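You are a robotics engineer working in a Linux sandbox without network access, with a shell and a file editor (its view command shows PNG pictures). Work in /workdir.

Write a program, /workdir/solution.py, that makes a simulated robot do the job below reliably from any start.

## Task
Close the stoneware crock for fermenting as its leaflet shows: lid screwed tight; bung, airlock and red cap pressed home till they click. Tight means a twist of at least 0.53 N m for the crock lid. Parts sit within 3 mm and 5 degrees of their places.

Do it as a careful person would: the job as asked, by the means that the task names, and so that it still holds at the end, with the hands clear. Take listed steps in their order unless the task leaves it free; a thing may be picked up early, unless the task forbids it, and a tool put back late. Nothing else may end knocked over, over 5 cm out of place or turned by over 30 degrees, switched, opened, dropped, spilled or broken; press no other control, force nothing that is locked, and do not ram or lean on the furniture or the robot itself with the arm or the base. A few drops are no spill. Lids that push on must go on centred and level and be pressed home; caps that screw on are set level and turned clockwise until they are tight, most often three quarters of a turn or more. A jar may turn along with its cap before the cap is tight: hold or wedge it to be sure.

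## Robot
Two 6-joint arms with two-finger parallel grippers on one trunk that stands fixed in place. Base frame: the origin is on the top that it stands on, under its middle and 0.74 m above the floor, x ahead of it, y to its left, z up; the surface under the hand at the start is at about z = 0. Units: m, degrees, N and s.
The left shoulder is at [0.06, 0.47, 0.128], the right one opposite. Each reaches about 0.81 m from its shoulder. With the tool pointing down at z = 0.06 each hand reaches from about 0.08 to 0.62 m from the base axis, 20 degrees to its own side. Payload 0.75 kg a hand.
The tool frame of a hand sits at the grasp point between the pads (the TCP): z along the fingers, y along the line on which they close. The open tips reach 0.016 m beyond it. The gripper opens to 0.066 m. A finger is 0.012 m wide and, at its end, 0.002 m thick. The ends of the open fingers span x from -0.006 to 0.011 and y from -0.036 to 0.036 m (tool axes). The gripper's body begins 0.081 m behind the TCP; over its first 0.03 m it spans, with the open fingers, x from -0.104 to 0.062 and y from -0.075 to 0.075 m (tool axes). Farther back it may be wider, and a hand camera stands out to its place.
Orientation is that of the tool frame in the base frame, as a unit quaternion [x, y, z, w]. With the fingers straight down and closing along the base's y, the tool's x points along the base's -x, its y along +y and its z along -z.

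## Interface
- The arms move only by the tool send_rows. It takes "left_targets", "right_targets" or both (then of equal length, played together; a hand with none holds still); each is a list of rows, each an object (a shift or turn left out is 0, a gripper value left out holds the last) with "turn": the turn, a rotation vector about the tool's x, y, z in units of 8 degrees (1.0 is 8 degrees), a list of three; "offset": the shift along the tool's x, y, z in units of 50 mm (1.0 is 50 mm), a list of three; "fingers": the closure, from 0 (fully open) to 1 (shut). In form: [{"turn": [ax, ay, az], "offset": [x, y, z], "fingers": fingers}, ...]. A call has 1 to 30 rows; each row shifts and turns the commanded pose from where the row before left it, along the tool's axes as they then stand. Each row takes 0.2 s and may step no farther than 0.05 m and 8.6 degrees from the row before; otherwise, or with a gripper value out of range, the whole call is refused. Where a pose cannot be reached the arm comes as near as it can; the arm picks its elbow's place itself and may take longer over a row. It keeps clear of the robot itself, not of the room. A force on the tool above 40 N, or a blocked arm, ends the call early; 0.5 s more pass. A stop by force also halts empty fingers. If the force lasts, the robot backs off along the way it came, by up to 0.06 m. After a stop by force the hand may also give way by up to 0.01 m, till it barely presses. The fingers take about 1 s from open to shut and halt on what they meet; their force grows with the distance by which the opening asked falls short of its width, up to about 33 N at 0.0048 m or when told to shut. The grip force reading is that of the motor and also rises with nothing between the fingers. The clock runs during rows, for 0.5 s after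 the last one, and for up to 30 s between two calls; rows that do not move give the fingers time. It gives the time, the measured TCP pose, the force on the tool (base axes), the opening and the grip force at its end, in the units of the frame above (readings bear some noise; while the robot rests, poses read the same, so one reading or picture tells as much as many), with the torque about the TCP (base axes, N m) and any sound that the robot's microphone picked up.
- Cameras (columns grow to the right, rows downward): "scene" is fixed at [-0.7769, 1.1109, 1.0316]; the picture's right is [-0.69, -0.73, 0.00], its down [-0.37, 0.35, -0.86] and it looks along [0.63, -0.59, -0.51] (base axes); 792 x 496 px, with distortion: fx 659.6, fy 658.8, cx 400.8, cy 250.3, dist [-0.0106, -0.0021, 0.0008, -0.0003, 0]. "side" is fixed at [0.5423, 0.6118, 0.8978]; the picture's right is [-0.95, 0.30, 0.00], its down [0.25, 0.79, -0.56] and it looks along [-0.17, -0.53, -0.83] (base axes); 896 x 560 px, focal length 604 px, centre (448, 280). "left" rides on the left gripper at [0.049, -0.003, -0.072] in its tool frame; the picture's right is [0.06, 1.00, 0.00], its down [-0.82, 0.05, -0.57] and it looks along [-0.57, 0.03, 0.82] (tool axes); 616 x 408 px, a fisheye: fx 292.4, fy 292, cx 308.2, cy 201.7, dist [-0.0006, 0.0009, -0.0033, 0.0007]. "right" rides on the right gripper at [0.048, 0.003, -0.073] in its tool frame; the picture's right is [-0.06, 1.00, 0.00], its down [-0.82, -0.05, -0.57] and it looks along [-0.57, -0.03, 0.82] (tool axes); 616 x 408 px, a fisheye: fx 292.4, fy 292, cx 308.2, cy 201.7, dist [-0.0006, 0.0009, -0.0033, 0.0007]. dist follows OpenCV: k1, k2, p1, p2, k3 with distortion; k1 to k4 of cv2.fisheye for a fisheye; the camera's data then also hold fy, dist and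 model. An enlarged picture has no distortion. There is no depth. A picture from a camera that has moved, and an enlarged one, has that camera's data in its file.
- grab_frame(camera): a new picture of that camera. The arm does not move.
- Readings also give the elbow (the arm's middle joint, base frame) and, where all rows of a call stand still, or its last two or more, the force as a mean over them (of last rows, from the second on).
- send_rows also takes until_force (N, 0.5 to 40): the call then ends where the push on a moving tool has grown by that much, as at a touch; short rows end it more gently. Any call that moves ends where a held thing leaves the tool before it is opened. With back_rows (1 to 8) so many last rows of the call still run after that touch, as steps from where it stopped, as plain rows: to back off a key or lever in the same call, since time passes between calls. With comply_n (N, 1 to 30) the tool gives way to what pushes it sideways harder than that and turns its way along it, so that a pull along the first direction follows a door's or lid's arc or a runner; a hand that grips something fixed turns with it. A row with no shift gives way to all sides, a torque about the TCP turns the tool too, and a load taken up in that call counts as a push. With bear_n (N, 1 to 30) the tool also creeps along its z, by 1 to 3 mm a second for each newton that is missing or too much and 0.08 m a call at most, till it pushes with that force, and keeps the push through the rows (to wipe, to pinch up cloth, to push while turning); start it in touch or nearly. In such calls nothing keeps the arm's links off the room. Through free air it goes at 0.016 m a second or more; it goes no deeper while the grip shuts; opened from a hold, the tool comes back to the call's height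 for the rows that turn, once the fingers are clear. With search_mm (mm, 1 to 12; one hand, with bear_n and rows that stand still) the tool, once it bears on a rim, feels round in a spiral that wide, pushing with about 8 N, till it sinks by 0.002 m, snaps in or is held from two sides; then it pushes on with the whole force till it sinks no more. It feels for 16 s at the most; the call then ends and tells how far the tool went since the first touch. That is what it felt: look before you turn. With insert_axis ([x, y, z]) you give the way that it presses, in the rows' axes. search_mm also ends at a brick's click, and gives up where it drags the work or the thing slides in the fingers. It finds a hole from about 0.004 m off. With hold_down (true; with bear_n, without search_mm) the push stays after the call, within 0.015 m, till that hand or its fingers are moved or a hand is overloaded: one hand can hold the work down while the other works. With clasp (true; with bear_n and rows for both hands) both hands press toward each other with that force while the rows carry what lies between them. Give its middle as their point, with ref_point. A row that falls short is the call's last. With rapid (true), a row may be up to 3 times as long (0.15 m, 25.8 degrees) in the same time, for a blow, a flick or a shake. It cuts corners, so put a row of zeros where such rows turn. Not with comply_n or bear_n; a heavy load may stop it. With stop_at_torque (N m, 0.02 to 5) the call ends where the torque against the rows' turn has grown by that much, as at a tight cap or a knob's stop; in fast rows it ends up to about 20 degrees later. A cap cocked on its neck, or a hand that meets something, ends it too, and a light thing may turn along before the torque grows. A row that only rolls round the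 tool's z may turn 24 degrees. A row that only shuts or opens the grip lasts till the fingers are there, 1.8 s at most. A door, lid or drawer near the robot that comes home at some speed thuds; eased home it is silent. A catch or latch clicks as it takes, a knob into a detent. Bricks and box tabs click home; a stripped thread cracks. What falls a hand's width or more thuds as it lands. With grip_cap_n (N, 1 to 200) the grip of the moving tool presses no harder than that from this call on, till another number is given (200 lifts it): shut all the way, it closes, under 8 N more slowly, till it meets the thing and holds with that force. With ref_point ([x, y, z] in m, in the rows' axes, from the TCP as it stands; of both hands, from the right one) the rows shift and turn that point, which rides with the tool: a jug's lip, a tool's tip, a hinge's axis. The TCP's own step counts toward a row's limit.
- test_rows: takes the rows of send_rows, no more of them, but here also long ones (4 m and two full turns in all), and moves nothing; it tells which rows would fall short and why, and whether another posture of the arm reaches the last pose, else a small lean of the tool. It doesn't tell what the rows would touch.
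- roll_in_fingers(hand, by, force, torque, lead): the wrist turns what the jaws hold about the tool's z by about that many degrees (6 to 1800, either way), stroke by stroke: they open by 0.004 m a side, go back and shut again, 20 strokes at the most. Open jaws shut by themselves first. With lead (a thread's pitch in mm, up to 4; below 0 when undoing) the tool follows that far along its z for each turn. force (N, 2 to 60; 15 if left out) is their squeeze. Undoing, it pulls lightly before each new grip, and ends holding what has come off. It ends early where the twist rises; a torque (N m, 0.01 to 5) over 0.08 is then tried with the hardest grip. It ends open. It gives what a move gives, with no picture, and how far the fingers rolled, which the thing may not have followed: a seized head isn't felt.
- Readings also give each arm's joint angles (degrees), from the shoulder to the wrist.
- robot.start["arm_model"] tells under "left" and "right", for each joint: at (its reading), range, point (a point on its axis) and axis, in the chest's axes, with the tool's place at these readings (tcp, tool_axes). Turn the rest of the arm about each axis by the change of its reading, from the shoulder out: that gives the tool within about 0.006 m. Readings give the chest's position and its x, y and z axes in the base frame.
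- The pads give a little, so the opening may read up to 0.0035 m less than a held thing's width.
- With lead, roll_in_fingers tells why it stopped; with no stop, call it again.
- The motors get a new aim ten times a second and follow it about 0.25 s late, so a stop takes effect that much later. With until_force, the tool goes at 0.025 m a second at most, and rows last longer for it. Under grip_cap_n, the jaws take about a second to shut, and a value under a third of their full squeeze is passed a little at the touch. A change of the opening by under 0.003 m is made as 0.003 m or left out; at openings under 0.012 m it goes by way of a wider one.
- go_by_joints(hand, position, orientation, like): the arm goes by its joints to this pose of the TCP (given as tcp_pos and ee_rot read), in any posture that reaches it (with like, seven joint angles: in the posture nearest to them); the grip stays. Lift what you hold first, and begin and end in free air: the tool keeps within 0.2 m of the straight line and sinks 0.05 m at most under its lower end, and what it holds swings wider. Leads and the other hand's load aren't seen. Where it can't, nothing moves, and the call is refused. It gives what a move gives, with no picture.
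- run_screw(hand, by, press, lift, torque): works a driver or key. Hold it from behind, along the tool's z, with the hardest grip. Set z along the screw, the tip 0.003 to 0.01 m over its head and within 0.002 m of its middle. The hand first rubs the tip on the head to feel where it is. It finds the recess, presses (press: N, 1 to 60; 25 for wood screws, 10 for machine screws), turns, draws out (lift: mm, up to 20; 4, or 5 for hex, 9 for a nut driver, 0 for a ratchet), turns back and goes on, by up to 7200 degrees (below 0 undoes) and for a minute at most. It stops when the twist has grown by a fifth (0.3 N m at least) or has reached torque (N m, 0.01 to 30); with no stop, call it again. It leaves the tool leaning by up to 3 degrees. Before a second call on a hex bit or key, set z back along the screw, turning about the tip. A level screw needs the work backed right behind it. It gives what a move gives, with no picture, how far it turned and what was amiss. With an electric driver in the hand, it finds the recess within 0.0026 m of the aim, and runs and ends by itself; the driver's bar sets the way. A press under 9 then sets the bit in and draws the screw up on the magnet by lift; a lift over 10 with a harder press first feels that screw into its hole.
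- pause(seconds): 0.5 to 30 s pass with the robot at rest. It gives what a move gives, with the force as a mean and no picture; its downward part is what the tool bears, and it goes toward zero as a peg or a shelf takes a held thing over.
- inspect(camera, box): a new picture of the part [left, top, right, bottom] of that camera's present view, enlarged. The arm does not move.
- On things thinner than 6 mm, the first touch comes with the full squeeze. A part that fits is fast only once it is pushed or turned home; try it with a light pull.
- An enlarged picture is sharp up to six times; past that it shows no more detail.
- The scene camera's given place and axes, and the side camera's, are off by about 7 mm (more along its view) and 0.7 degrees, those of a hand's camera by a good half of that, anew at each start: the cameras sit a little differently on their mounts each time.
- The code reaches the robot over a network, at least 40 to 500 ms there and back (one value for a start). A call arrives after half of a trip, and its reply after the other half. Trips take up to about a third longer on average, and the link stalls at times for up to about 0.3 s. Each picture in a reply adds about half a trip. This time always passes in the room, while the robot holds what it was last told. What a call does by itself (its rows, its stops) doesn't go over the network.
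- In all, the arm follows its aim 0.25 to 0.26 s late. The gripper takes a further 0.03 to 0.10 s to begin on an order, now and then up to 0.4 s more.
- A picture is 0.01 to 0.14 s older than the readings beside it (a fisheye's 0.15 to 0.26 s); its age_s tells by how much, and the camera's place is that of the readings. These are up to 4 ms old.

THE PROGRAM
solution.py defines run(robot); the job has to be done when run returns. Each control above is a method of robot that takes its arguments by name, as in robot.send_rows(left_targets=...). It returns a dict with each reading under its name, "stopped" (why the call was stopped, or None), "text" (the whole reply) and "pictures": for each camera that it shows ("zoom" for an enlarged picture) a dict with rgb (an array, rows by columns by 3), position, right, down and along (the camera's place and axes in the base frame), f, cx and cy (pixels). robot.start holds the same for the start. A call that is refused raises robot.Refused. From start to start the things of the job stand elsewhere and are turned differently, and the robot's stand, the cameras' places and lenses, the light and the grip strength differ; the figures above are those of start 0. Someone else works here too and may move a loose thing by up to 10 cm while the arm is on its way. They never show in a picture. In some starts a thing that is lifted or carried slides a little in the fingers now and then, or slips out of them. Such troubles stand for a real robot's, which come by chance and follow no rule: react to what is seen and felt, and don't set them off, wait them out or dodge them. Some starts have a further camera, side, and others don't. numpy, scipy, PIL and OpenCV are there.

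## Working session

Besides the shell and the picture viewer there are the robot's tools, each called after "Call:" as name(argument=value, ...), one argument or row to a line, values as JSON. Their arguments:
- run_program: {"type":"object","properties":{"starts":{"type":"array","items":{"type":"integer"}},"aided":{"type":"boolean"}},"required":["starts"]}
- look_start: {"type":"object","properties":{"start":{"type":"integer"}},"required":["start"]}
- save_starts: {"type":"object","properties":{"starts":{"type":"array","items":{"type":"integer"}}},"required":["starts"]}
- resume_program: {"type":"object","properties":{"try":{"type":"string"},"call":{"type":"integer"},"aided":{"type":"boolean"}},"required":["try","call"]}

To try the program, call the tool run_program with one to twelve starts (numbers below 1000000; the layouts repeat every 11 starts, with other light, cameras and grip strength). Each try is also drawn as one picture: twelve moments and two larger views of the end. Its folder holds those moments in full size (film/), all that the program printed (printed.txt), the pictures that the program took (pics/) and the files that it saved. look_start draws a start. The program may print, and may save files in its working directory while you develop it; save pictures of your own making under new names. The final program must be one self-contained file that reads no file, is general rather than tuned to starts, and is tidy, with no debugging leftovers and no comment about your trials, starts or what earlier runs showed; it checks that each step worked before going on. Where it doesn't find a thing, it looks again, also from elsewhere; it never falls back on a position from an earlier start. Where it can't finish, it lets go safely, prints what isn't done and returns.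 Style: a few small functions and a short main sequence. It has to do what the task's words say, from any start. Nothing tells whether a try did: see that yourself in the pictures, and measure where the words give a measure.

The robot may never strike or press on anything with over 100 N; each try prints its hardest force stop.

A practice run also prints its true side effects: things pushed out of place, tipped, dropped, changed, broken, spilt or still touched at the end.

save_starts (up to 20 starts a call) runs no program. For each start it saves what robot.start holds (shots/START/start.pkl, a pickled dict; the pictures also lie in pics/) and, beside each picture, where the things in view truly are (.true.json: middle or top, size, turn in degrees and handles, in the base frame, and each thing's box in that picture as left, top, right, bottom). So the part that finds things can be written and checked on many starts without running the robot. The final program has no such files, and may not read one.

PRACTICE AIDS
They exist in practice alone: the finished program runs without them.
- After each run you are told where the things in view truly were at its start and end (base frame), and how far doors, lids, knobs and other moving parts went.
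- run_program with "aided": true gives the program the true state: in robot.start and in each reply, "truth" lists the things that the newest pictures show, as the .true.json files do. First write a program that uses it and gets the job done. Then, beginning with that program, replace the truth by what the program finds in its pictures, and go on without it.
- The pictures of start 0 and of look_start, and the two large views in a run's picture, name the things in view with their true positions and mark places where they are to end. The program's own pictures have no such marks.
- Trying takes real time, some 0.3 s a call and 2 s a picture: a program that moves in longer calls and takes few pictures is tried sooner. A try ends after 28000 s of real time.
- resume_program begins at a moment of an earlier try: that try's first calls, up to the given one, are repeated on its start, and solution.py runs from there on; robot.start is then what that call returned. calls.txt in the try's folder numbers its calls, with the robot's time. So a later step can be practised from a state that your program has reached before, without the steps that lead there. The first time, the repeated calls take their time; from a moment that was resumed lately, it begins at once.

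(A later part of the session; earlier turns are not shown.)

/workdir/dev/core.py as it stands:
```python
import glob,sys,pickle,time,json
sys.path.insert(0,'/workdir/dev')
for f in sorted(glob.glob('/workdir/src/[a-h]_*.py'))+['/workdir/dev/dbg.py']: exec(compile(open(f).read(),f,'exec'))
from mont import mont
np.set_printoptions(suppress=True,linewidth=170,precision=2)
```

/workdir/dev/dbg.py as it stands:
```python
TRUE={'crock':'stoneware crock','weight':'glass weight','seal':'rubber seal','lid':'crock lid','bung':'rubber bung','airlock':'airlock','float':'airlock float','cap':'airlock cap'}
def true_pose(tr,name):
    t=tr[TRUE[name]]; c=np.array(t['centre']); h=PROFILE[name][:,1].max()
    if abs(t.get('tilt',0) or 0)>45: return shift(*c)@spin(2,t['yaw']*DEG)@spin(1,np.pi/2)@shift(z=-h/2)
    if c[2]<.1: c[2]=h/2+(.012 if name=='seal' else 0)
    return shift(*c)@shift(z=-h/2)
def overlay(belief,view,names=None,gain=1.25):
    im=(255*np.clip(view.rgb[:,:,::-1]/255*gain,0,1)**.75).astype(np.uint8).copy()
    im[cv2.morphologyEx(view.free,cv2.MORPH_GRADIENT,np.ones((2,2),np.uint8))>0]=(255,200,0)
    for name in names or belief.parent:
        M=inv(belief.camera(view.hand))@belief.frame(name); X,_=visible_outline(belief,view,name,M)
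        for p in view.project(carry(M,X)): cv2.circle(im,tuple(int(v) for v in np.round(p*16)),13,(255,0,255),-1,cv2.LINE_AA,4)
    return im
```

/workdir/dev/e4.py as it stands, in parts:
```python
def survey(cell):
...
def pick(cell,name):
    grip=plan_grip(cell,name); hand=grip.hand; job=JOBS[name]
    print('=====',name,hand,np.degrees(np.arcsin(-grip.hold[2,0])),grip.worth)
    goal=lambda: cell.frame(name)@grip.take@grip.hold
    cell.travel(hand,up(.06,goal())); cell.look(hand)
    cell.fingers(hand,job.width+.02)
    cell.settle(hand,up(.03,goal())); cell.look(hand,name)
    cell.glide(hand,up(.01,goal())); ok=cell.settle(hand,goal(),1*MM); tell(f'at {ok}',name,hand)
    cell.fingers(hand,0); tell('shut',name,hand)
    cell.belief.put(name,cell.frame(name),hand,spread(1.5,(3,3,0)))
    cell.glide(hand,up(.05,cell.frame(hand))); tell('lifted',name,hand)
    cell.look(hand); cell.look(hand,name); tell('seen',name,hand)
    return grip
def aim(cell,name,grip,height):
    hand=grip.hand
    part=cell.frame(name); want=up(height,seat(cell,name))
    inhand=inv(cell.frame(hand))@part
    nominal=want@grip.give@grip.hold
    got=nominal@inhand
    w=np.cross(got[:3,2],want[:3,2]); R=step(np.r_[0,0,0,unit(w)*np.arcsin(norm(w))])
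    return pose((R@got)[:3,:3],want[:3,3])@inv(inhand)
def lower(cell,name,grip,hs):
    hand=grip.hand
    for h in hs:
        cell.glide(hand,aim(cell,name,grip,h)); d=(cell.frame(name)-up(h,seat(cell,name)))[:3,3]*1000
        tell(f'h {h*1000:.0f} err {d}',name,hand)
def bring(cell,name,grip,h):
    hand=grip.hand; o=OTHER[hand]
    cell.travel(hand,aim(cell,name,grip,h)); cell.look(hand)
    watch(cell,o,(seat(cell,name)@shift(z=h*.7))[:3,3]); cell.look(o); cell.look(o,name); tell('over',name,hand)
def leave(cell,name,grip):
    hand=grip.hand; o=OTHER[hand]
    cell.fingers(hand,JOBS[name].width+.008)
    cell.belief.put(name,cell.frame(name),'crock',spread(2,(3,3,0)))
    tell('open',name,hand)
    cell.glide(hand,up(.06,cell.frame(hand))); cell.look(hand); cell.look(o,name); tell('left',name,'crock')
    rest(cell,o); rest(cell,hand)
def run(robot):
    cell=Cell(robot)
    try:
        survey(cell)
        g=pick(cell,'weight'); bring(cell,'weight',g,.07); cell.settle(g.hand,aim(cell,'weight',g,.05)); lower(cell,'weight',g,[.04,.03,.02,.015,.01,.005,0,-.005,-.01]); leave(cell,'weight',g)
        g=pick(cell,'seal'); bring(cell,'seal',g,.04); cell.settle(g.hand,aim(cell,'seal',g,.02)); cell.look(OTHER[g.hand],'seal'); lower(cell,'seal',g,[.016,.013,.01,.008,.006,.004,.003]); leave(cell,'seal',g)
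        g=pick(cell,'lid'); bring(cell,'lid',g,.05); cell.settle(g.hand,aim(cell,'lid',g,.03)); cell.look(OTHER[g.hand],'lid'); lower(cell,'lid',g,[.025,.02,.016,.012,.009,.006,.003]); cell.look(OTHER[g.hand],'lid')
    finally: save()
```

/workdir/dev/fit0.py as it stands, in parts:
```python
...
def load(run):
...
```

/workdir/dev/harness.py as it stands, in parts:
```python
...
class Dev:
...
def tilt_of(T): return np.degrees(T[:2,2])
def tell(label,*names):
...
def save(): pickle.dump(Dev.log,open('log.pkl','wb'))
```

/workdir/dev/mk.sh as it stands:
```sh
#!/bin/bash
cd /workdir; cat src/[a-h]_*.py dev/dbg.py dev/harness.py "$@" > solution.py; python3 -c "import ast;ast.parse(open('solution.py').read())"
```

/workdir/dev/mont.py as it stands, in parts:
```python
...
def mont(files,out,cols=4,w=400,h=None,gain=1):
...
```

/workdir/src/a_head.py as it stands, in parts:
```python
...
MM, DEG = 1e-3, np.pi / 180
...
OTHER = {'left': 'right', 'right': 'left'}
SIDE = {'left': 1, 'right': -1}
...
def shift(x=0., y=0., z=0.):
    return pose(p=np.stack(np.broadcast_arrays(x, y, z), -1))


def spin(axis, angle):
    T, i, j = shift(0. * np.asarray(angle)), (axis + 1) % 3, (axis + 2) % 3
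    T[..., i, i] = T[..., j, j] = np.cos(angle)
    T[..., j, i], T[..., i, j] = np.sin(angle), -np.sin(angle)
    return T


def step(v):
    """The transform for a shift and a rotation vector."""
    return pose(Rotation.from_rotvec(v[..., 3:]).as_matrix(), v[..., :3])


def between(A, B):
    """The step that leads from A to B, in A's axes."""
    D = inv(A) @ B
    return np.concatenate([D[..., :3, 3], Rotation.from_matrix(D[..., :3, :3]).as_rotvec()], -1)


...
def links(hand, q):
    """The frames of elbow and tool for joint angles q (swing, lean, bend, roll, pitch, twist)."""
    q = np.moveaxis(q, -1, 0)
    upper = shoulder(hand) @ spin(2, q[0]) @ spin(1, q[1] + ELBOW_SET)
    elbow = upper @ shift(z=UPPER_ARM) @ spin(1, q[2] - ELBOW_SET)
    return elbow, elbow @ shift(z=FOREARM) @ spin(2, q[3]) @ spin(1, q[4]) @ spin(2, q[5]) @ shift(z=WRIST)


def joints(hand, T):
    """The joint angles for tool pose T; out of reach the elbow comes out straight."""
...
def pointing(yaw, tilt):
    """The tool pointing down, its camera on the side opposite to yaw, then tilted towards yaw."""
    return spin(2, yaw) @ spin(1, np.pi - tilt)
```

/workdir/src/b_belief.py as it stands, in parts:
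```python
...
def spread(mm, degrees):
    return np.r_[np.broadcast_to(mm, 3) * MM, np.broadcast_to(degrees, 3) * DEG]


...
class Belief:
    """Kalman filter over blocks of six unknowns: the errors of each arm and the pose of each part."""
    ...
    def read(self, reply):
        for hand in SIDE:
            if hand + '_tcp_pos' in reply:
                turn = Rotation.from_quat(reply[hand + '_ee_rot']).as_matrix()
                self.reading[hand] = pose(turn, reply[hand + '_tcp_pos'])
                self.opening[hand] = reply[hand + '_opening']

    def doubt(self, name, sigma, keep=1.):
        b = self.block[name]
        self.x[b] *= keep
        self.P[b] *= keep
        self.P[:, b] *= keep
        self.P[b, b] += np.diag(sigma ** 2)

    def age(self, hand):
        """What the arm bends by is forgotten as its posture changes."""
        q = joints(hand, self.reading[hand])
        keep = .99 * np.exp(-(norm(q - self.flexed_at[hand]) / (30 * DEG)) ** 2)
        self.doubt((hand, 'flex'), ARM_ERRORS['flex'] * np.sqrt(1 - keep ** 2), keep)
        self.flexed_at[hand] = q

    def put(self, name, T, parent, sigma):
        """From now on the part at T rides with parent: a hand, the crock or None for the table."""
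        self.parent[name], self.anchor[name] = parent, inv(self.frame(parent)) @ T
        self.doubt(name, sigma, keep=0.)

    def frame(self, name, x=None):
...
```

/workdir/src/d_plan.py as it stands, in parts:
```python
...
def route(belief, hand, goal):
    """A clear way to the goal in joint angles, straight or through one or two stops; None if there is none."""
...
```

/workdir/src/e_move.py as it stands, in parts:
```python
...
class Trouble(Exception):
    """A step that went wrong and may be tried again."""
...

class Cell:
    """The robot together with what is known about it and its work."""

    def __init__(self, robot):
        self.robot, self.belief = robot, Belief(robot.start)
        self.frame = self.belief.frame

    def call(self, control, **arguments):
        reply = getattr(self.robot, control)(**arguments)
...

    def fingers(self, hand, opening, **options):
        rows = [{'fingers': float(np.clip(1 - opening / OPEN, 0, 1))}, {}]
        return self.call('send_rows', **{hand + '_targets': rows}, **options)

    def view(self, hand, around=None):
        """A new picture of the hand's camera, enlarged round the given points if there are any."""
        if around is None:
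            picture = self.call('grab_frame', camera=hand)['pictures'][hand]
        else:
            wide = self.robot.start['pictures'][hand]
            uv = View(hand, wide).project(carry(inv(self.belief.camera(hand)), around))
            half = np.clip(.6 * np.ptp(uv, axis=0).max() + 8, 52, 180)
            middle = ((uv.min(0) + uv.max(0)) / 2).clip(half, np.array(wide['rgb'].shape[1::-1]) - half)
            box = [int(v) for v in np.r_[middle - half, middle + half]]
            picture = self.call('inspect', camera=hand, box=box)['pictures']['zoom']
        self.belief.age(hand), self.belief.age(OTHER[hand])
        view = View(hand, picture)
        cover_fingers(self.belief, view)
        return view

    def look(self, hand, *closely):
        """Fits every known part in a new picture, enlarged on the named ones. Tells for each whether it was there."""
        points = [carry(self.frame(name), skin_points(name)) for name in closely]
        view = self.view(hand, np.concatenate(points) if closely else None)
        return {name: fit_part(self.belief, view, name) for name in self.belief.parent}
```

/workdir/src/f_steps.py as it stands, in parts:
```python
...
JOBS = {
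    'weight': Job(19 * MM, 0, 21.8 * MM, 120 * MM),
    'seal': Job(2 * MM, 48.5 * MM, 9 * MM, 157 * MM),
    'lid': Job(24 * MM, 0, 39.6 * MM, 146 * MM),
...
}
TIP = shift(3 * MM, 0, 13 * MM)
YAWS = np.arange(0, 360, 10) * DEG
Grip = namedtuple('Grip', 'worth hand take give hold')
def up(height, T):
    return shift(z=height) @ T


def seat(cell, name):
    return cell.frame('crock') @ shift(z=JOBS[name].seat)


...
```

```bash
cd /workdir/src; python3 - <<'E'
import re
s=open('e_move.py').read()
a=s.index('class Cell'); b=s.index('    def fingers')
s=s[:a]+'''PLAY = np.array([.1, .75, .28, .1, .18, .15]) * DEG     # how far a joint's aim leads before it follows
TIP = shift(3 * MM, 0, 13 * MM)
FINE = spread((.5, .5, 1), (.7, .7, 3))


class Cell:
    """The robot together with what is known about it and its work."""

    def __init__(self, robot):
        self.robot, self.belief = robot, Belief(robot.start)
        self.frame, self.slack, self.moved = self.belief.frame, {hand: np.zeros(6) for hand in SIDE}, False

    def call(self, control, **arguments):
        reply = getattr(self.robot, control)(**arguments)
        self.belief.read(reply)
        self.moved = control == 'send_rows'
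        return reply

    def posture(self, hand):
        return joints(hand, self.frame(hand))

    def play(self, hand, postures, **options):
        """Goes through the postures, from the present one on, taking up each joint's slack where it turns back."""
        aims = [joints(hand, self.belief.reading[hand]) + self.slack[hand]]
        for move in np.diff(postures, axis=0):
            slack = np.where(abs(move) > 1e-6, np.sign(move) * PLAY, self.slack[hand])
            aims.append(aims[-1] + move + slack - self.slack[hand])
            self.slack[hand] = slack
        path = links(hand, np.array(aims))[1]
        rows = [{'offset': list(v[:3] / .05), 'turn': list(v[3:] / (8 * DEG))} for v in between(path[:-1], path[1:])]
        for first in range(0, len(rows), 30):
            reply = self.call('send_rows', **{hand + '_targets': rows[first:first + 30]}, **options)
            if reply['stopped']:
                break
        return reply

    def miss(self, hand, T, goal):
        """The shift and turn in base axes from tool pose T to the goal, at the held part or else at the fingertips."""
        held = [name for name, parent in self.belief.parent.items() if parent == hand]
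        point = inv(self.frame(hand)) @ self.frame(held[0]) if held else TIP
        v, R = between(T @ point, goal @ point), (T @ point)[:3, :3]
        return np.concatenate([v[..., :3] @ R.T, v[..., 3:] @ R.T], -1)

    def glide(self, hand, goal, allowed=FINE, **options):
        """One short move towards the goal. Joints whose sticking would do more harm than good stay as they are."""
        q = self.posture(hand)
        wanted, here = joints(hand, goal) - q, links(hand, q)[1]
        J = self.miss(hand, here, links(hand, q + 1e-6 * np.eye(6))[1]).T / 1e-6 / allowed[:, None]
        choices = []
        for used in np.array(list(np.ndindex((2,) * 6)))[1:]:
            move = np.linalg.lstsq(J * used, J @ wanted, rcond=1e-9)[0] * used
            unsure = used * (.05 * DEG + .05 * abs(move) + .25 * abs(np.sign(move) * PLAY - self.slack[hand]))
            choices.append((np.hypot(norm(J @ (move - wanted)), norm(J * unsure)), move))
        move = min(choices, key=lambda choice: choice[0])[1]
        count = 1 + int(abs(move).max() / (2 * DEG))
        return self.play(hand, np.linspace(q, q + move, count + 1)[[*range(count + 1), -1]], **options)

    def settle(self, hand, goal, allowed=FINE, tries=8):
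        """Repeats short moves until the soft arm really rests at the goal."""
        for attempt in range(tries + 1):
            there = abs(self.miss(hand, self.frame(hand), goal) / allowed).max() < 1
            if there or attempt == tries:
                return there
            self.glide(hand, goal, allowed)

    def travel(self, hand, goal):
        postures = route(self.belief, hand, goal)
        if postures is None:
            raise Trouble(f'no clear way for the {hand} hand')
        stopped = self.play(hand, postures)['stopped']
        if stopped:
            raise Trouble(f'the {hand} hand was stopped: {stopped}')
        self.settle(hand, goal, spread(8, 3), 2)

'''+s[b:]
s=s.replace('''        if around is None:
            picture =''','''        if self.moved:
            self.call('pause', seconds=.5)
        if around is None:
            picture =''')
open('e_move.py','w').write(s)
s=open('f_steps.py').read().replace("TIP = shift(3 * MM, 0, 13 * MM)\n","").replace("120 * MM),","122 * MM),").replace("157 * MM)","158 * MM)")
open('f_steps.py','w').write(s)
s=open('b_belief.py').read().replace("keep = .99 *","keep = .98 *"); open('b_belief.py','w').write(s)
s=open('../dev/e4.py').read()
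s=s[:s.index('def run(')]
s=s.replace("ok=cell.settle(hand,goal(),1*MM)","ok=cell.settle(hand,goal(),spread((.8,.8,1),(1,1,3)))").replace("cell.settle(hand,up(.03,goal()))","cell.settle(hand,up(.03,goal()),spread(2,1))")
s=s.replace('''        cell.glide(hand,aim(cell,name,grip,h)); d=(cell.frame(name)-up(h,seat(cell,name)))[:3,3]*1000
        tell(f'h {h*1000:.0f} err {d}',name,hand)''','''        cell.glide(hand,aim(cell,name,grip,h)); d=(cell.frame(name)-up(h,seat(cell,name)))[:3,3]*1000
        t=Dev.truth[TRUE[name]]; k=np.array(Dev.truth[TRUE['crock']]['centre'])*[1,1,0]
        print(f'[{Dev.n}] h {h*1000:.0f} err {d} tilt {tilt_of(cell.frame(name))} true {(np.array(t["centre"])-k)*1000} {t["tilt"]} F {Dev.last[hand+"_wrist_force"]}')''')
s=s.replace("tell('shut',name,hand)","").replace("tell('lifted',name,hand)","")
open('../dev/exp.py','w').write(s)
E
cd ..; cat > dev/e6.py <<'E'
def run(robot):
    cell=Cell(robot)
    try:
        survey(cell)
        g=pick(cell,'weight'); bring(cell,'weight',g,.07); cell.settle(g.hand,aim(cell,'weight',g,.05)); lower(cell,'weight',g,[.04,.03,.02,.015,.01,.005,0,-.002]); leave(cell,'weight',g)
        g=pick(cell,'seal'); bring(cell,'seal',g,.04); cell.settle(g.hand,aim(cell,'seal',g,.02)); cell.look(OTHER[g.hand],'seal'); lower(cell,'seal',g,[.016,.013,.01,.008,.006,.004,.003,.002]); leave(cell,'seal',g)
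        g=pick(cell,'lid'); bring(cell,'lid',g,.05); cell.settle(g.hand,aim(cell,'lid',g,.03)); cell.look(OTHER[g.hand],'lid'); lower(cell,'lid',g,[.025,.02,.016,.012,.009,.006,.003,0]); cell.look(OTHER[g.hand],'lid')
        tell('end','lid',g.hand); print(g)
    finally: save()
E
dev/mk.sh dev/exp.py dev/e6.py
```

```text
(no output)
```

Call:
run_program(
  starts=[0],
  aided=true,
)

```text
start 0: the program ran to its end; ended at 265 s after 166 calls; force stops 0; side effects: fc lid is still touched; picture: runs/010_start0/film.png
truly, at the start (base frame, m): stoneware crock middle [0.383, -0.006, 0.081], turned 117.0 degrees; glass weight middle [0.311, 0.204, 0.017], turned -52.0 degrees; rubber seal middle [0.443, 0.199, 0.015], turned -86.0 degrees; airlock float middle [0.135, 0.081, 0.015], turned -169.0 degrees; crock lid middle [0.497, -0.24, 0.022], turned -92.0 degrees; rubber bung middle [0.376, -0.419, 0.013], turned -7.0 degrees; airlock middle [0.168, -0.018, 0.017], turned 145.0 degrees; airlock cap middle [0.275, -0.345, 0.006], turned 10.0 degrees; airlock holder middle [0.3, -0.23, 0.013], turned -90.0 degrees; seal rest middle [0.443, 0.199, 0.006], turned -86.0 degrees; fermenting crock leaflet middle [0.633, 0.255, 0.133], turned -88.0 degrees
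truly, at the end (base frame, m): stoneware crock middle [0.384, -0.005, 0.081], turned 117.0 degrees; glass weight middle [0.245, 0.16, 0.017], turned -51.0 degrees; rubber seal middle [0.384, -0.005, 0.161], turned -68.0 degrees; airlock float middle [0.135, 0.081, 0.015], turned -169.0 degrees; crock lid middle [0.384, -0.005, 0.175], turned -32.0 degrees; rubber bung middle [0.376, -0.419, 0.013], turned -7.0 degrees; airlock middle [0.168, -0.018, 0.017], turned 145.0 degrees; airlock cap middle [0.275, -0.345, 0.006], turned 10.0 degrees; seal rest middle [0.446, 0.203, 0.006], turned -87.0 degrees; airlock holder middle [0.3, -0.23, 0.013], turned -90.0 degrees; fermenting crock leaflet middle [0.633, 0.255, 0.133], turned -88.0 degrees
truly, parts that move: light switch rocker turns from -7 (shut) to 7 (open) degrees: 7 at the start, 7 to 7 on the way, 7 at the end
 True:
    lid belief[ 111.7 -233.6   22.2] tilt[-0.  0.] true[ 114. -234.   22.] tilt 0 yaw -92.0
    right F[-0.2  0.9  2.6] M[-12.  19.  -9.] op60.0 g0.0 tip[ 495.1 -241.    24.5] q[ 33.2  21.7 101.9 -21.9  37.2  48.1]
  [138] look right ()  lid:0.95/180
  [139] look right ('lid',)  lid:0.91/261
[139] seen:
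    lid belief[ 109.8 -236.4   64.9] tilt[-2.   0.1] true[ 112. -237.   65.] tilt 2 yaw -88.0
    right F[ 6.8  5.2 -2.3] M[ 11. -13.   5.] op39.8 g33.3 tip[ 493.1 -243.3   66.7] q[ 33.2  16.2 102.  -21.1  40.   43.5]
  [142] look right ()  lid!:0.35/183
  [145] look left ()  crock:0.64/66 seal:0.57/118 lid:0.70/110 bung:0.88/20 cap:0.80/21
  [146] look left ('lid',)  crock:0.66/139 weight!:0.35/23 seal:0.55/292 lid:0.81/299 bung:0.94/46
[146] over:
    lid belief[  0.4  -1.1 218. ] tilt[-0.3  1.7] true[  1.  -2. 218.] tilt 2 yaw -30.0
    right F[-4.1 -5.7 -2. ] M[ 9. -8. -1.] op39.7 g32.8 tip[383.9  -8.1 220. ] q[54.7 25.4 56.5  0.8 73.9 -5.2]
  [156] look left ('lid',)  crock:0.59/100 seal!:0.49/147 lid:0.84/321 bung:0.95/45
[157] h 25 err [-0.5  0.2  1.2] tilt [0.7 2.4] true [  1.   0. 194.] 3 F [-3.5, -6.2, -2.8]
[158] h 20 err [-1.   0.8  1.2] tilt [1.2 2.6] true [  1.   0. 189.] 3 F [-6.1, -8.6, -3.5]
[159] h 16 err [ 0.8  0.4 -0.4] tilt [1.4 3.2] true [  3.   1. 184.] 4 F [-6.6, -9.7, -4.7]
[160] h 12 err [1.  1.  2.7] tilt [1.7 3.1] true [  3.   1. 183.] 4 F [-2.2, -2.5, 0.0]
[161] h 9 err [0.2 3.7 0.9] tilt [1.9 2.7] true [  2.   3. 178.] 4 F [1.5, 2.9, 6.8]
[162] h 6 err [0.7 3.1 2.8] tilt [1.7 2.5] true [  3.   3. 177.] 2 F [-2.1, -0.1, 6.0]
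[163] h 3 err [0.7 2.9 5.7] tilt [1.5 2.6] true [  3.   3. 177.] 2 F [3.6, 6.9, 16.5]
[164] h 0 err [-1.2  0.4  6.6] tilt [1.1 2.3] true [  0.   0. 175.] 0 F [1.3, 2.7, 20.0]
  [166] look left ('lid',)  crock:0.58/37 lid!:0.40/321 bung:0.93/46
[166] end:
    lid belief[ -0.8   1.4 174.6] tilt[1.1 2.3] true[  0.   0. 175.] tilt 0 yaw -32.0
    right F[ 0.7  3.5 18.7] M[-19.  51.  -8.] op39.7 g33.2 tip[382.8  -5.6 176.6] q[55.  26.  63.6  0.7 67.4 -2.9]
Grip(worth=np.float64(0.8240856067016069), hand='right', take=array([[ 1., -0.,  0.,  0.],
       [ 0.,  1.,  0.,  0.],
       [ 0.,  0.,  1.,  0.],
       [ 0.,  0.,  0.,  1.]]), give=array([[ 0.5, -0.9,  0. ,  0. ],
       [ 0.9,  0.5,  0. ,  0. ],
       [ 0. ,  0. ,  1. ,  0. ],
       [ 0. ,  0. ,  0. ,  1. ]]), hold=array([[-0.9,  0. ,  0.4, -0. ],
       [ 0. ,  1. ,  0. ,  0. ],
       [-0.4,  0. , -0.9,  0. ],
       [ 0. ,  0. ,  0. ,  1. ]]))
```

```bash
cd /workdir; cut -c1-160 runs/010_start0/printed.txt | grep -v "look\|survey" | sed -n '10,200p'
```

```text
    cap belief[-109.4 -338.4    6.3] tilt[-0. -0.] true[-108. -339.    6.] tilt 0 yaw 10.0
===== weight left 20.00000000000001 0.7957201403382715
[36] at True:
    weight belief[-71.3 210.3  17.5] tilt[-0.  0.] true[-138.  166.   17.] tilt 0 yaw -51.0
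    left F[ 1.8 -2.1  1.3] M[ 3. -1.  0.] op42.0 g0.0 tip[312.2 203.9  18.7] q[-37.2   7.2 124.5 -27.2  39.6  74. ]
[41] seen:
    weight belief[-71.7 211.7  66.9] tilt[-0.9  3.1] true[-138.  166.   17.] tilt 0 yaw -51.0
    left F[ 4.1 -1.4 -1.9] M[ -5. -10.   2.] op0.0 g17.1 tip[310.8 206.2  67. ] q[-36.7  -1.3 124.9 -26.   42.9  65. ]
[48] over:
    weight belief[  0.2   1.  209.8] tilt[-0.4 -0. ] true[-138.  166.   17.] tilt 0 yaw -51.0
    left F[-5.3  6.8 -4.4] M[-15.  -8.  -3.] op0.0 g17.4 tip[382.3  -5.  210.1] q[-55.2  31.3  47.8  -1.7  80.2   4.2]
[57] h 40 err [ 2.  -1.8 -1.5] tilt [ 1.  -2.5] true [-138.  166.   17.] 0 F [3.8, -3.3, 4.2]
[58] h 30 err [ 1.5 -1.4  1.3] tilt [ 1.3 -2.6] true [-138.  166.   17.] 0 F [2.4, -4.0, 3.0]
[59] h 20 err [ 0.3 -2.7  2. ] tilt [ 1.6 -2.7] true [-138.  166.   17.] 0 F [2.6, -3.4, 4.1]
[60] h 15 err [ 2.7 -1.7 -1.3] tilt [ 1.1 -3.1] true [-138.  166.   17.] 0 F [2.3, -3.1, 4.2]
[61] h 10 err [ 0.2 -2.1  0.3] tilt [ 1.9 -3. ] true [-138.  166.   17.] 0 F [3.3, -3.9, 4.3]
[62] h 5 err [ 0.4 -2.7  0.6] tilt [ 1.8 -2.9] true [-138.  166.   17.] 0 F [2.0, -3.2, 4.1]
[63] h 0 err [ 1.7 -0.1 -1.7] tilt [ 1.4 -3.5] true [-138.  166.   17.] 0 F [3.6, -4.2, 3.7]
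[64] h -2 err [ 0.  -1.3 -0.3] tilt [ 2.1 -3.2] true [-138.  166.   17.] 0 F [-2.4, 2.8, 0.5]
[65] open:
    weight belief[ -0.1  -2.6 135.9] tilt[ 2.3 -3.1] true[-138.  166.   17.] tilt 0 yaw -51.0
    left F[-0.7  1.2  1.3] M[ 2. -4. -2.] op30.0 g0.0 tip[382.1  -8.7 136.2] q[-55.4  34.4  55.9  -1.9  73.1   3.5]
[69] left:
    weight belief[ -0.1  -2.6 135.9] tilt[ 2.3 -3.1] true[-138.  166.   17.] tilt 0 yaw -51.0
    crock belief[-0.1  0.  80.7] tilt[-0.  0.] true[383.  -6.  81.] tilt 0 yaw 117.0
===== seal left 20.00000000000001 0.9070619777826057
[87] at True:
    seal belief[ 59.5 204.5  15.1] tilt[-0.   0.1] true[ 59. 205.  15.] tilt 0 yaw -86.0
    left F[ 4.  -2.3  8.6] M[-19.  -3.  11.] op30.0 g0.3 tip[480.2 228.4  13.6] q[-26.6  22.6 101.3 -12.5  38.3  31.8]
[92] seen:
    seal belief[ 54.  208.1  56.7] tilt[-0.3  2.1] true[ 54. 209.  58.] tilt 2 yaw -85.0
    left F[ 5.2 -3.6 -2.1] M[ -8. -14.   5.] op7.8 g32.4 tip[474.5 233.2  55.5] q[-26.6  16.9 101.4 -10.7  42.7  24.8]
[100] over:
    seal belief[ -4.2   0.  202.5] tilt[-1.4 -0.4] true[ -4.   0. 203.] tilt 2 yaw -71.0
    left F[-3.8  6.9 -2.9] M[-12.  -4.  -2.] op7.8 g33.2 tip[406.7  33.4 203.4] q[-55.   28.8  53.1   9.6  80.2 -25.1]
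[111] h 16 err [-0.8 -0.8  1.8] tilt [ 1.4 -2.5] true [ -1.   0. 178.] 3 F [-6.7, 9.4, -4.1]
[112] h 13 err [ 0.7 -0.9  2.8] tilt [ 1.5 -2.6] true [  1.   0. 176.] 3 F [-5.5, 7.5, -3.0]
[113] h 10 err [ 2.4 -1.7  0.3] tilt [ 0.8 -2.7] true [  3.  -1. 171.] 3 F [1.8, -2.5, 3.5]
[114] h 8 err [ 1.  -1.5 -1.4] tilt [ 1. -3.] true [  1.  -1. 167.] 4 F [-2.8, 3.7, -0.6]
[115] h 6 err [ 0.5 -1.  -1.4] tilt [ 1.2 -3.3] true [  1.   0. 165.] 4 F [-0.7, 0.2, 2.2]
[116] h 4 err [ 0.5 -1.   0.3] tilt [ 1.2 -3.3] true [  1.   0. 165.] 4 F [-0.3, 0.3, 1.5]
[117] h 3 err [ 0.5 -1.2  1.1] tilt [ 1.2 -3.3] true [  1.   0. 165.] 4 F [-0.1, 0.2, 3.3]
[118] h 2 err [ 1.3 -0.5 -2.8] tilt [ 1.2 -3.3] true [  1.   0. 162.] 1 F [4.8, -5.0, 8.7]
[119] open:
    seal belief[  3.9   3.1 159.5] tilt[ 1.2 -3.8] true[  2.   1. 162.] tilt 1 yaw -69.0
    left F[ 4.1 -2.   8.2] M[22. 12. -8.] op16.2 g0.1 tip[412.7  37.8 161.6] q[-54.5  32.3  54.5  10.2  79.9 -27.7]
[123] left:
    seal belief[  1.2   1.6 160.5] tilt[-0.1  0. ] true[  1.   1. 161.] tilt 0 yaw -69.0
    crock belief[-0.   0.1 80.7] tilt[-0.   0.1] true[383.  -6.  81.] tilt 0 yaw 117.0
===== lid right 25.000000000000004 0.8240856067016069
[134] at True:
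    lid belief[ 111.7 -233.6   22.2] tilt[-0.  0.] true[ 114. -234.   22.] tilt 0 yaw -92.0
    right F[-0.2  0.9  2.6] M[-12.  19.  -9.] op60.0 g0.0 tip[ 495.1 -241.    24.5] q[ 33.2  21.7 101.9 -21.9  37.2  48.1]
[139] seen:
    lid belief[ 109.8 -236.4   64.9] tilt[-2.   0.1] true[ 112. -237.   65.] tilt 2 yaw -88.0
    right F[ 6.8  5.2 -2.3] M[ 11. -13.   5.] op39.8 g33.3 tip[ 493.1 -243.3   66.7] q[ 33.2  16.2 102.  -21.1  40.   43.5]
[146] over:
    lid belief[  0.4  -1.1 218. ] tilt[-0.3  1.7] true[  1.  -2. 218.] tilt 2 yaw -30.0
    right F[-4.1 -5.7 -2. ] M[ 9. -8. -1.] op39.7 g32.8 tip[383.9  -8.1 220. ] q[54.7 25.4 56.5  0.8 73.9 -5.2]
[157] h 25 err [-0.5  0.2  1.2] tilt [0.7 2.4] true [  1.   0. 194.] 3 F [-3.5, -6.2, -2.8]
[158] h 20 err [-1.   0.8  1.2] tilt [1.2 2.6] true [  1.   0. 189.] 3 F [-6.1, -8.6, -3.5]
[159] h 16 err [ 0.8  0.4 -0.4] tilt [1.4 3.2] true [  3.   1. 184.] 4 F [-6.6, -9.7, -4.7]
[160] h 12 err [1.  1.  2.7] tilt [1.7 3.1] true [  3.   1. 183.] 4 F [-2.2, -2.5, 0.0]
[161] h 9 err [0.2 3.7 0.9] tilt [1.9 2.7] true [  2.   3. 178.] 4 F [1.5, 2.9, 6.8]
[162] h 6 err [0.7 3.1 2.8] tilt [1.7 2.5] true [  3.   3. 177.] 2 F [-2.1, -0.1, 6.0]
[163] h 3 err [0.7 2.9 5.7] tilt [1.5 2.6] true [  3.   3. 177.] 2 F [3.6, 6.9, 16.5]
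[164] h 0 err [-1.2  0.4  6.6] tilt [1.1 2.3] true [  0.   0. 175.] 0 F [1.3, 2.7, 20.0]
[166] end:
    lid belief[ -0.8   1.4 174.6] tilt[1.1 2.3] true[  0.   0. 175.] tilt 0 yaw -32.0
    right F[ 0.7  3.5 18.7] M[-19.  51.  -8.] op39.7 g33.2 tip[382.8  -5.6 176.6] q[55.  26.  63.6  0.7 67.4 -2.9]
Grip(worth=np.float64(0.8240856067016069), hand='right', take=array([[ 1., -0.,  0.,  0.],
       [ 0.,  1.,  0.,  0.],
       [ 0.,  0.,  1.,  0.],
       [ 0.,  0.,  0.,  1.]]), give=array([[ 0.5, -0.9,  0. ,  0. ],
       [ 0.9,  0.5,  0. ,  0. ],
       [ 0. ,  0. ,  1. ,  0. ],
       [ 0. ,  0. ,  0. ,  1. ]]), hold=array([[-0.9,  0. ,  0.4, -0. ],
       [ 0. ,  1. ,  0. ,  0. ],
       [-0.4,  0. , -0.9,  0. ],
       [ 0. ,  0. ,  0. ,  1. ]]))
```

```bash
cd /workdir/dev; cat > t6.py <<'E'
from core import *
from scipy.optimize import minimize
from mont import scatter as sc
def seqs(run):
    log=pickle.load(open(f'../runs/{run}/log.pkl','rb')); B=Belief(log[0][2])
    C={h:B.reading[h].copy() for h in SIDE}; D={h:[] for h in SIDE}
    for name,kw,r in log[1:]:
        prev=dict(B.reading); B.read(r)
        for h in SIDE:
            if h+'_targets' in kw:
                cs=[C[h]]
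                for row in kw[h+'_targets']: cs.append(cs[-1]@step(np.r_[np.array(row.get('offset',[0,0,0]))*.05,np.array(row.get('turn',[0,0,0]))*8*DEG]))
                C[h]=cs[-1]; D[h].append((r['n'],joints(h,np.array(cs))/DEG,joints(h,prev[h])/DEG,joints(h,B.reading[h])/DEG,r[h+'_wrist_force'][2]))
    return D
ims=[]
for run in ('008_start1','010_start0'):
    D=seqs(run)
    for j in range(6):
        S=[]
        for h in SIDE:
            x=[];y=[]
            for n,c,q0,q1,fz in D[h]:
                d=np.diff(c[:,j]); 
                if abs(q1-q0)[j]>.3 and abs(q1-q0).max()<8 and fz<9: x.append(np.sign((q1-q0)[j])*(1+n/170)); y.append(c[-1,j]-q1[j])
            x,y=np.array(x),np.array(y); S.append((x,y))
            print(run,h,j,'w %.2f'%((np.median(y[x>0])-np.median(y[x<0]))/2),'sd %.2f %.2f'%(y[x>0].std(),y[x<0].std()),end=' | ')
        print(); ims.append(sc(S,f'j{j}',w=260))
mont(ims,'../pics/m.png',6,260,220)
E
python3 t6.py
```

```text
008_start1 left 0 w 0.14 sd 0.12 0.17 | 008_start1 right 0 w 0.18 sd 0.00 0.03 | 
008_start1 left 1 w 1.14 sd 0.18 0.67 | 008_start1 right 1 w 0.72 sd 0.12 0.60 | 
008_start1 left 2 w 0.34 sd 0.31 0.29 | 008_start1 right 2 w 0.33 sd 0.27 0.39 | 
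008_start1 left 3 w 0.33 sd 0.57 0.42 | 008_start1 right 3 w 0.14 sd 0.43 0.13 | 
008_start1 left 4 w 0.19 sd 0.28 0.28 | 008_start1 right 4 w 0.26 sd 0.36 0.32 | 
008_start1 left 5 w 0.13 sd 0.27 0.28 | 008_start1 right 5 w 0.07 sd 0.28 0.18 | 
010_start0 left 0 w 0.66 sd 0.27 0.00 | 010_start0 right 0 w nan sd nan 0.00 | 
010_start0 left 1 w 1.11 sd 0.27 0.00 | 010_start0 right 1 w 0.57 sd 0.13 0.87 | 
010_start0 left 2 w 0.14 sd 0.30 0.56 | 010_start0 right 2 w 0.52 sd 0.31 0.00 | 
010_start0 left 3 w 0.06 sd 0.49 0.49 | 010_start0 right 3 w 0.21 sd 0.55 0.52 | 
010_start0 left 4 w 0.08 sd 0.30 0.31 | 010_start0 right 4 w 0.28 sd 0.12 0.30 | 
010_start0 left 5 w 0.02 sd 0.36 0.40 | 010_start0 right 5 w 0.14 sd 0.38 0.27 | 
numpy/_core/fromnumeric.py:3860: RuntimeWarning: Mean of empty slice.
  return _methods._mean(a, axis=axis, dtype=dtype,
numpy/_core/_methods.py:144: RuntimeWarning: invalid value encountered in scalar divide
  ret = ret.dtype.type(ret / rcount)
numpy/_core/_methods.py:222: RuntimeWarning: Degrees of freedom <= 0 for slice
  ret = _var(a, axis=axis, dtype=dtype, out=out, ddof=ddof,
numpy/_core/_methods.py:180: RuntimeWarning: invalid value encountered in divide
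  arrmean = um.true_divide(arrmean, div, out=arrmean,
numpy/_core/_methods.py:214: RuntimeWarning: invalid value encountered in scalar divide
  ret = ret.dtype.type(ret / rcount)
```

View /workdir/pics/m.png

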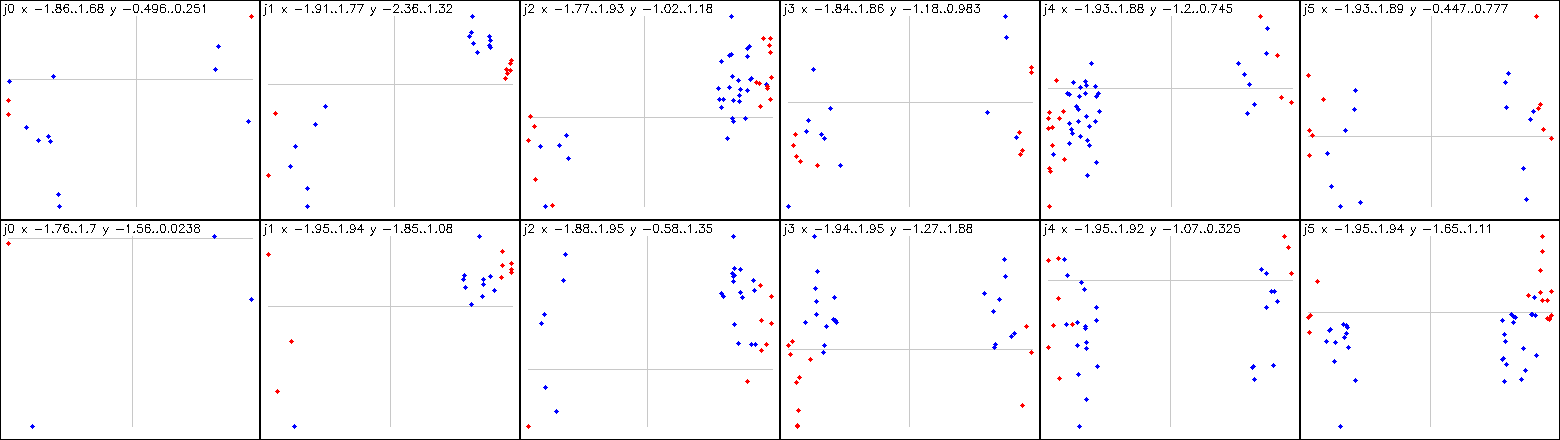

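```bash
cd /workdir; sed -i 's/\.05 \* DEG + \.05 \* abs(move) + \.25 \* abs/.06 * DEG + .03 * abs(move) + .1 * abs/; s/FINE = spread((.5, .5, 1), (.7, .7, 3))/FINE = spread((.7, .7, 2), (.7, .7, 3))/' src/e_move.py
cat >> dev/harness.py <<'E'
def resume(robot,run,n):
    log=pickle.load(open(f'/workdir/runs/{run}/log.pkl','rb')); first=log[0][2]
    class R:
        def __getattr__(s,k): return getattr(robot,k)
    r=R(); r.start=dict(first); r.start['pictures']={k:dict(p,rgb=np.zeros((408,616,3),np.uint8)) for k,p in first['pictures'].items()}
    cell=Cell(r)
    for _,_,rep in log[1:n+1]:
        if 'belief' in rep:
            for k,v in pickle.loads(rep['belief']).items(): setattr(cell.belief,k,v)
        cell.belief.read(rep); Dev.last.update(rep); Dev.truth.update({t['name']:t for t in rep.get('truth',[])})
    Dev.log=log[:n+1]; Dev.n=n
    return cell
def tr(*names):
    k=np.array(Dev.truth[TRUE['crock']]['centre'])*[1,1,0]
    return ' '.join(f"{n}{(np.array(Dev.truth[TRUE[n]]['centre'])-k*(n!='crock'))*1000} t{Dev.truth[TRUE[n]]['tilt']} y{Dev.truth[TRUE[n]]['yaw']:.0f}" for n in names)
def fm(h): return f"F{np.array(Dev.last[h+'_wrist_force'])} M{np.array(Dev.last[h+'_torque'])*100} op{Dev.last[h+'_opening']*1000:.1f}"
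E
cat > dev/e7.py <<'E'
def run(robot):
    cell=resume(robot,'010_start0',166); B=cell.belief; h='right'
    try:
        cell.fingers(h,.06); B.put('lid',cell.frame('crock')@shift(z=.153),'crock',spread(1,(1,1,0)))
        cell.glide(h,up(.01,cell.frame(h))); cell.look('left','lid'); print(tr('lid','crock'))
        mid=55*DEG
        at=lambda a,dz=0: shift(*cell.frame('lid')[:3,3])@spin(2,mid+a*DEG)@shift(z=.026+dz)@pointing(0,25*DEG)@inv(TIP)
        for stroke in range(4):
            cell.play(h,joints(h,np.array([at(a,.008) for a in np.linspace(0 if stroke==0 else -55,55,22)])))
            print(cell.settle(h,at(55),spread(1,(1,1,5))),tr('lid','crock'))
            cell.fingers(h,0); print('shut',tr('lid','crock'),fm(h))
            for a in (55,33,11,-11,-33):
                r=cell.play(h,joints(h,np.array([at(b,-(55-b)*4e-3/360) for b in np.linspace(a,a-22,6)])),stop_at_torque=1.)
                print(Dev.n,a-22,tr('lid','crock'),fm(h),cell.miss(h,cell.frame(h),at(a-22))/spread(1,1))
                if r['stopped']: print(r['text'][-400:]); break
            cell.fingers(h,.06); B.doubt('lid',spread((.3,.3,2),(.5,.5,0))); cell.look('left','lid'); tell('open','lid','crock')
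            if r['stopped']: break
    finally: save()
E
dev/mk.sh dev/e7.py
```

```text
(no output)
```

Call:
resume_program(
  try="010_start0",
  call=166,
  aided=true,
)

```text
start 0: the program ran to its end; ended at 381 s after 76 calls; force stops 0; side effects: fc lid is still touched; picture: runs/011_start0/film.png
truly, at the start (base frame, m): stoneware crock middle [0.383, -0.006, 0.081], turned 117.0 degrees; glass weight middle [0.311, 0.204, 0.017], turned -52.0 degrees; rubber seal middle [0.443, 0.199, 0.015], turned -86.0 degrees; airlock float middle [0.135, 0.081, 0.015], turned -169.0 degrees; crock lid middle [0.497, -0.24, 0.022], turned -92.0 degrees; rubber bung middle [0.376, -0.419, 0.013], turned -7.0 degrees; airlock middle [0.168, -0.018, 0.017], turned 145.0 degrees; airlock cap middle [0.275, -0.345, 0.006], turned 10.0 degrees; airlock holder middle [0.3, -0.23, 0.013], turned -90.0 degrees; seal rest middle [0.443, 0.199, 0.006], turned -86.0 degrees; fermenting crock leaflet middle [0.633, 0.255, 0.133], turned -88.0 degrees
truly, at the end (base frame, m): stoneware crock middle [0.376, 0.008, 0.081], turned 88.0 degrees; glass weight middle [0.245, 0.16, 0.017], turned -51.0 degrees; rubber seal middle [0.378, 0.008, 0.161], turned -96.0 degrees; airlock float middle [0.135, 0.081, 0.015], turned -169.0 degrees; crock lid middle [0.376, 0.008, 0.17], turned -66.0 degrees; rubber bung middle [0.376, -0.419, 0.013], turned -7.0 degrees; airlock middle [0.168, -0.018, 0.017], turned 145.0 degrees; airlock cap middle [0.275, -0.345, 0.006], turned 10.0 degrees; seal rest middle [0.446, 0.203, 0.006], turned -87.0 degrees; airlock holder middle [0.3, -0.23, 0.013], turned -90.0 degrees; fermenting crock leaflet middle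 [0.633, 0.255, 0.133], turned -88.0 degrees
truly, parts that move: light switch rocker turns from -7 (shut) to 7 (open) degrees: 7 at the start, 7 to 7 on the way, 7 at the end
1.5]
  [206] look left ('lid',)  crock:0.51/40 lid:0.86/284 bung:0.95/26
[206] open:
    lid belief[ -1.1   2.3 172. ] tilt[0.1 0. ] true[  0.   0. 172.] tilt 0 yaw 110.0
    crock belief[-0.   0.1 80.7] tilt[-0.   0.1] true[383.  -5.  81.] tilt 0 yaw 116.0
False lid[  0.   0. 172.] t0 y118 crock[383.  -5.  81.] t0 y116
shut lid[  0.   0. 172.] t0 y118 crock[383.  -5.  81.] t0 y116 F[-3.7 -4.7  0.1] M[ 36. -23. -12.] op39.8
217 33 lid[  1.   1. 172.] t1 y96 crock[383.  -4.  82.] t1 y115 F[7.  4.2 6.3] M[-1. 26. 18.] op39.9 [-1.9 -4.8 -1.2  2.  -1.3 -7.9]
218 11 lid[  1.   1. 173.] t1 y72 crock[383.  -2.  82.] t1 y115 F[4.2 4.8 7.7] M[-2. 36. 16.] op39.8 [-3.4 -7.1 -1.6  3.3 -2.2 -5.8]
219 -11 lid[  0.   2. 172.] t1 y48 crock[383.  -3.  82.] t1 y115 F[ -9.2 -15.   -2.3] M[59. 44. 11.] op39.8 [-3.  -5.9 -0.6  4.1 -2.4 -3.3]
220 -33 lid[  0.   1. 171.] t1 y24 crock[383.  -3.  82.] t1 y115 F[ -6.8 -13.7  -5.1] M[87. 21. 21.] op39.9 [-3.7 -4.5  0.3  3.9 -2.8 -1.9]
221 -55 lid[  0.   0. 171.] t0 y2 crock[383.  -4.  81.] t0 y115 F[ -2.5 -12.   -0.6] M[99. -2. 24.] op40.1 [-3.9 -1.1  1.7  3.5 -2.6 -1. ]
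  [224] look left ('lid',)  crock:0.60/40 lid:0.87/284 bung:0.95/27
[224] open:
    lid belief[ -1.3   2.7 170.4] tilt[0.1 0. ] true[  0.   0. 171.] tilt 0 yaw 1.0
    crock belief[-0.   0.1 80.7] tilt[-0.   0.1] true[383.  -4.  81.] tilt 0 yaw 115.0
False lid[  0.   0. 171.] t0 y9 crock[383.  -4.  81.] t0 y115
shut lid[  0.   0. 171.] t0 y10 crock[383.  -4.  81.] t0 y115 F[ 0.7 -0.4  4.7] M[ -6. -42.   2.] op40.9
235 33 lid[  1.   1. 171.] t1 y-14 crock[383.  -2.  82.] t1 y115 F[7.  4.4 7.1] M[-22.  35.  19.] op40.8 [-2.3 -7.6  1.8  2.3 -1.7 -8.1]
236 11 lid[  1.   2. 172.] t2 y-38 crock[383.   0.  83.] t2 y113 F[4.7 5.8 6.4] M[-20.  46.  23.] op40.8 [ -3.5 -10.5   1.6   3.5  -2.1  -7. ]
237 -11 lid[  0.   0. 170.] t0 y-58 crock[373.  10.  81.] t0 y95 F[-10.2  -8.   -4.4] M[36. 31. 55.] op40.9 [  6.1 -17.5   3.1   4.2  -2.8  -7.1]
238 -33 lid[  0.   0. 170.] t0 y-59 crock[373.  10.  81.] t0 y95 F[ -8.9 -11.1  -4.7] M[63. 35. 86.] op40.1 [  7.5 -15.3   2.6   4.6  -3.7  -6.2]
239 -55 lid[  0.  -1. 170.] t0 y-66 crock[376.   8.  81.] t0 y88 F[-6.  -5.2 -3. ] M[62. -1. 22.] op40.7 [  9.7 -12.1   2.8   3.2  -3.8  -3.5]
  [242] look left ('lid',)  crock!:0.28/41 lid!:0.15/274 bung:0.95/26
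[242] open:
    lid belief[ -1.4   2.6 170.4] tilt[0.1 0. ] true[  0.   0. 170.] tilt 0 yaw -66.0
    crock belief[-0.   0.1 80.7] tilt[-0.   0.1] true[376.   8.  81.] tilt 0 yaw 88.0
```

```bash
cd /workdir; head -24 runs/011_start0/printed.txt | cut -c1-170; cd runs/011_start0; python3 ../../dev/mont.py 3 500 400 o169.jpg o206.jpg film/$(ls film | sed -n 9p)
```

```text
  [170] look left ('lid',)  crock:0.57/38 lid:0.82/326 bung:0.95/28
lid[  0.   0. 175.] t0 y-32 crock[384.  -5.  81.] t0 y117
False lid[  0.   0. 175.] t0 y-29 crock[384.  -5.  81.] t0 y117
shut lid[  0.   0. 175.] t0 y-30 crock[384.  -5.  81.] t0 y117 F[-3.9 -3.8  3.8] M[ 11. -23.  -3.] op40.1
181 33 lid[  0.   1. 175.] t0 y-53 crock[384.  -5.  81.] t0 y116 F[5.8 3.9 6.3] M[-11.  34.  18.] op40.1 [-0.5 -3.4  0.6  2.1 -1.  -6.3]
182 11 lid[  0.   1. 175.] t1 y-77 crock[384.  -4.  82.] t1 y116 F[ 1.8 -0.3  3. ] M[20. 35. 11.] op40.0 [-1.5 -5.4  0.5  2.7 -1.6 -4.3]
183 -11 lid[  0.   1. 175.] t1 y-101 crock[384.  -4.  82.] t1 y116 F[ -8.2 -15.9  -3.1] M[64. 39. 13.] op39.9 [-2.  -5.6  1.   3.2 -2.2 -2.8]
184 -33 lid[  0.   1. 174.] t0 y-124 crock[384.  -5.  81.] t0 y116 F[ -7.3 -14.4  -4.4] M[93. 18. 19.] op40.0 [-2.7 -3.6  2.2  2.9 -2.7 -1.7]
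185 -55 lid[  0.   0. 173.] t0 y-146 crock[384.  -5.  81.] t0 y116 F[ -4.5 -13.6  -4.4] M[71.  6. 25.] op40.0 [-3.3 -2.5  2.8  2.4 -2.5 -1.6]
  [188] look left ('lid',)  crock!:0.47/38 lid:0.85/286 bung:0.95/26
[188] open:
    lid belief[ -0.5   1.9 173.6] tilt[-0.  0.] true[  0.   0. 173.] tilt 0 yaw -147.0
    crock belief[-0.   0.1 80.7] tilt[-0.   0.1] true[384.  -5.  81.] tilt 0 yaw 116.0
False lid[  0.   0. 174.] t0 y-136 crock[384.  -5.  81.] t0 y116
shut lid[  0.   0. 174.] t0 y-136 crock[384.  -5.  81.] t0 y116 F[-1.   0.2 -0.1] M[-19.  43.  13.] op41.0
199 33 lid[  0.   1. 174.] t1 y-158 crock[384.  -4.  82.] t1 y116 F[5.5 4.3 6.7] M[-13.  26.  19.] op41.0 [-2.5 -3.5  0.7  2.2 -1.5 -7.1]
200 11 lid[  0.   2. 174.] t1 y178 crock[384.  -3.  82.] t1 y115 F[2.6 1.2 5.8] M[-8. 37. 10.] op41.0 [-2.4 -5.3  0.7  3.1 -1.8 -5.3]
201 -11 lid[  1.   1. 173.] t1 y155 crock[383.  -4.  82.] t1 y115 F[-10.1 -16.5  -3.6] M[50. 30. 11.] op41.0 [-2.3 -3.6  1.8  3.8 -2.3 -3.4]
202 -33 lid[  0.   0. 172.] t0 y133 crock[383.  -4.  81.] t0 y116 F[ -7.2 -15.5  -5.2] M[74. 35. 18.] op41.3 [-2.4 -1.7  3.2  3.9 -2.9 -1.8]
203 -55 lid[  0.   0. 172.] t0 y110 crock[383.  -5.  81.] t0 y116 F[-1.2 -8.1 -6.1] M[64. -1. 22.] op41.4 [-2.  -1.1  3.2  3.2 -2.6 -1.5]
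  [206] look left ('lid',)  crock:0.51/40 lid:0.86/284 bung:0.95/26
[206] open:
    lid belief[ -1.1   2.3 172. ] tilt[0.1 0. ] true[  0.   0. 172.] tilt 0 yaw 110.0
    crock belief[-0.   0.1 80.7] tilt[-0.   0.1] true[383.  -5.  81.] tilt 0 yaw 116.0[ WARN:0@0.008] global loadsave.cpp:275 findDecoder imread_('o169.jpg'): can't open/read file: check file path/integrity
Traceback (most recent call last):
  File "/workdir/runs/011_start0/../../dev/mont.py", line 14, in <module>
    mont(sys.argv[4:],'/workdir/pics/m.png',int(sys.argv[1]),int(sys.argv[2]),int(sys.argv[3]))
    ~~~~^^^^^^^^^^^^^^^^^^^^^^^^^^^^^^^^^^^^^^^^^^^^^^^^^^^^^^^^^^^^^^^^^^^^^^^^^^^^^^^^^^^^^^^
  File "/workdir/runs/011_start0/../../dev/mont.py", line 7, in mont
    s=min(w/im.shape[1],hh/im.shape[0]); im=cv2.resize(im,None,fx=s,fy=s,interpolation=cv2.INTER_AREA if s<1 else cv2.INTER_CUBIC)
            ^^^^^^^^
AttributeError: 'NoneType' object has no attribute 'shape'
```

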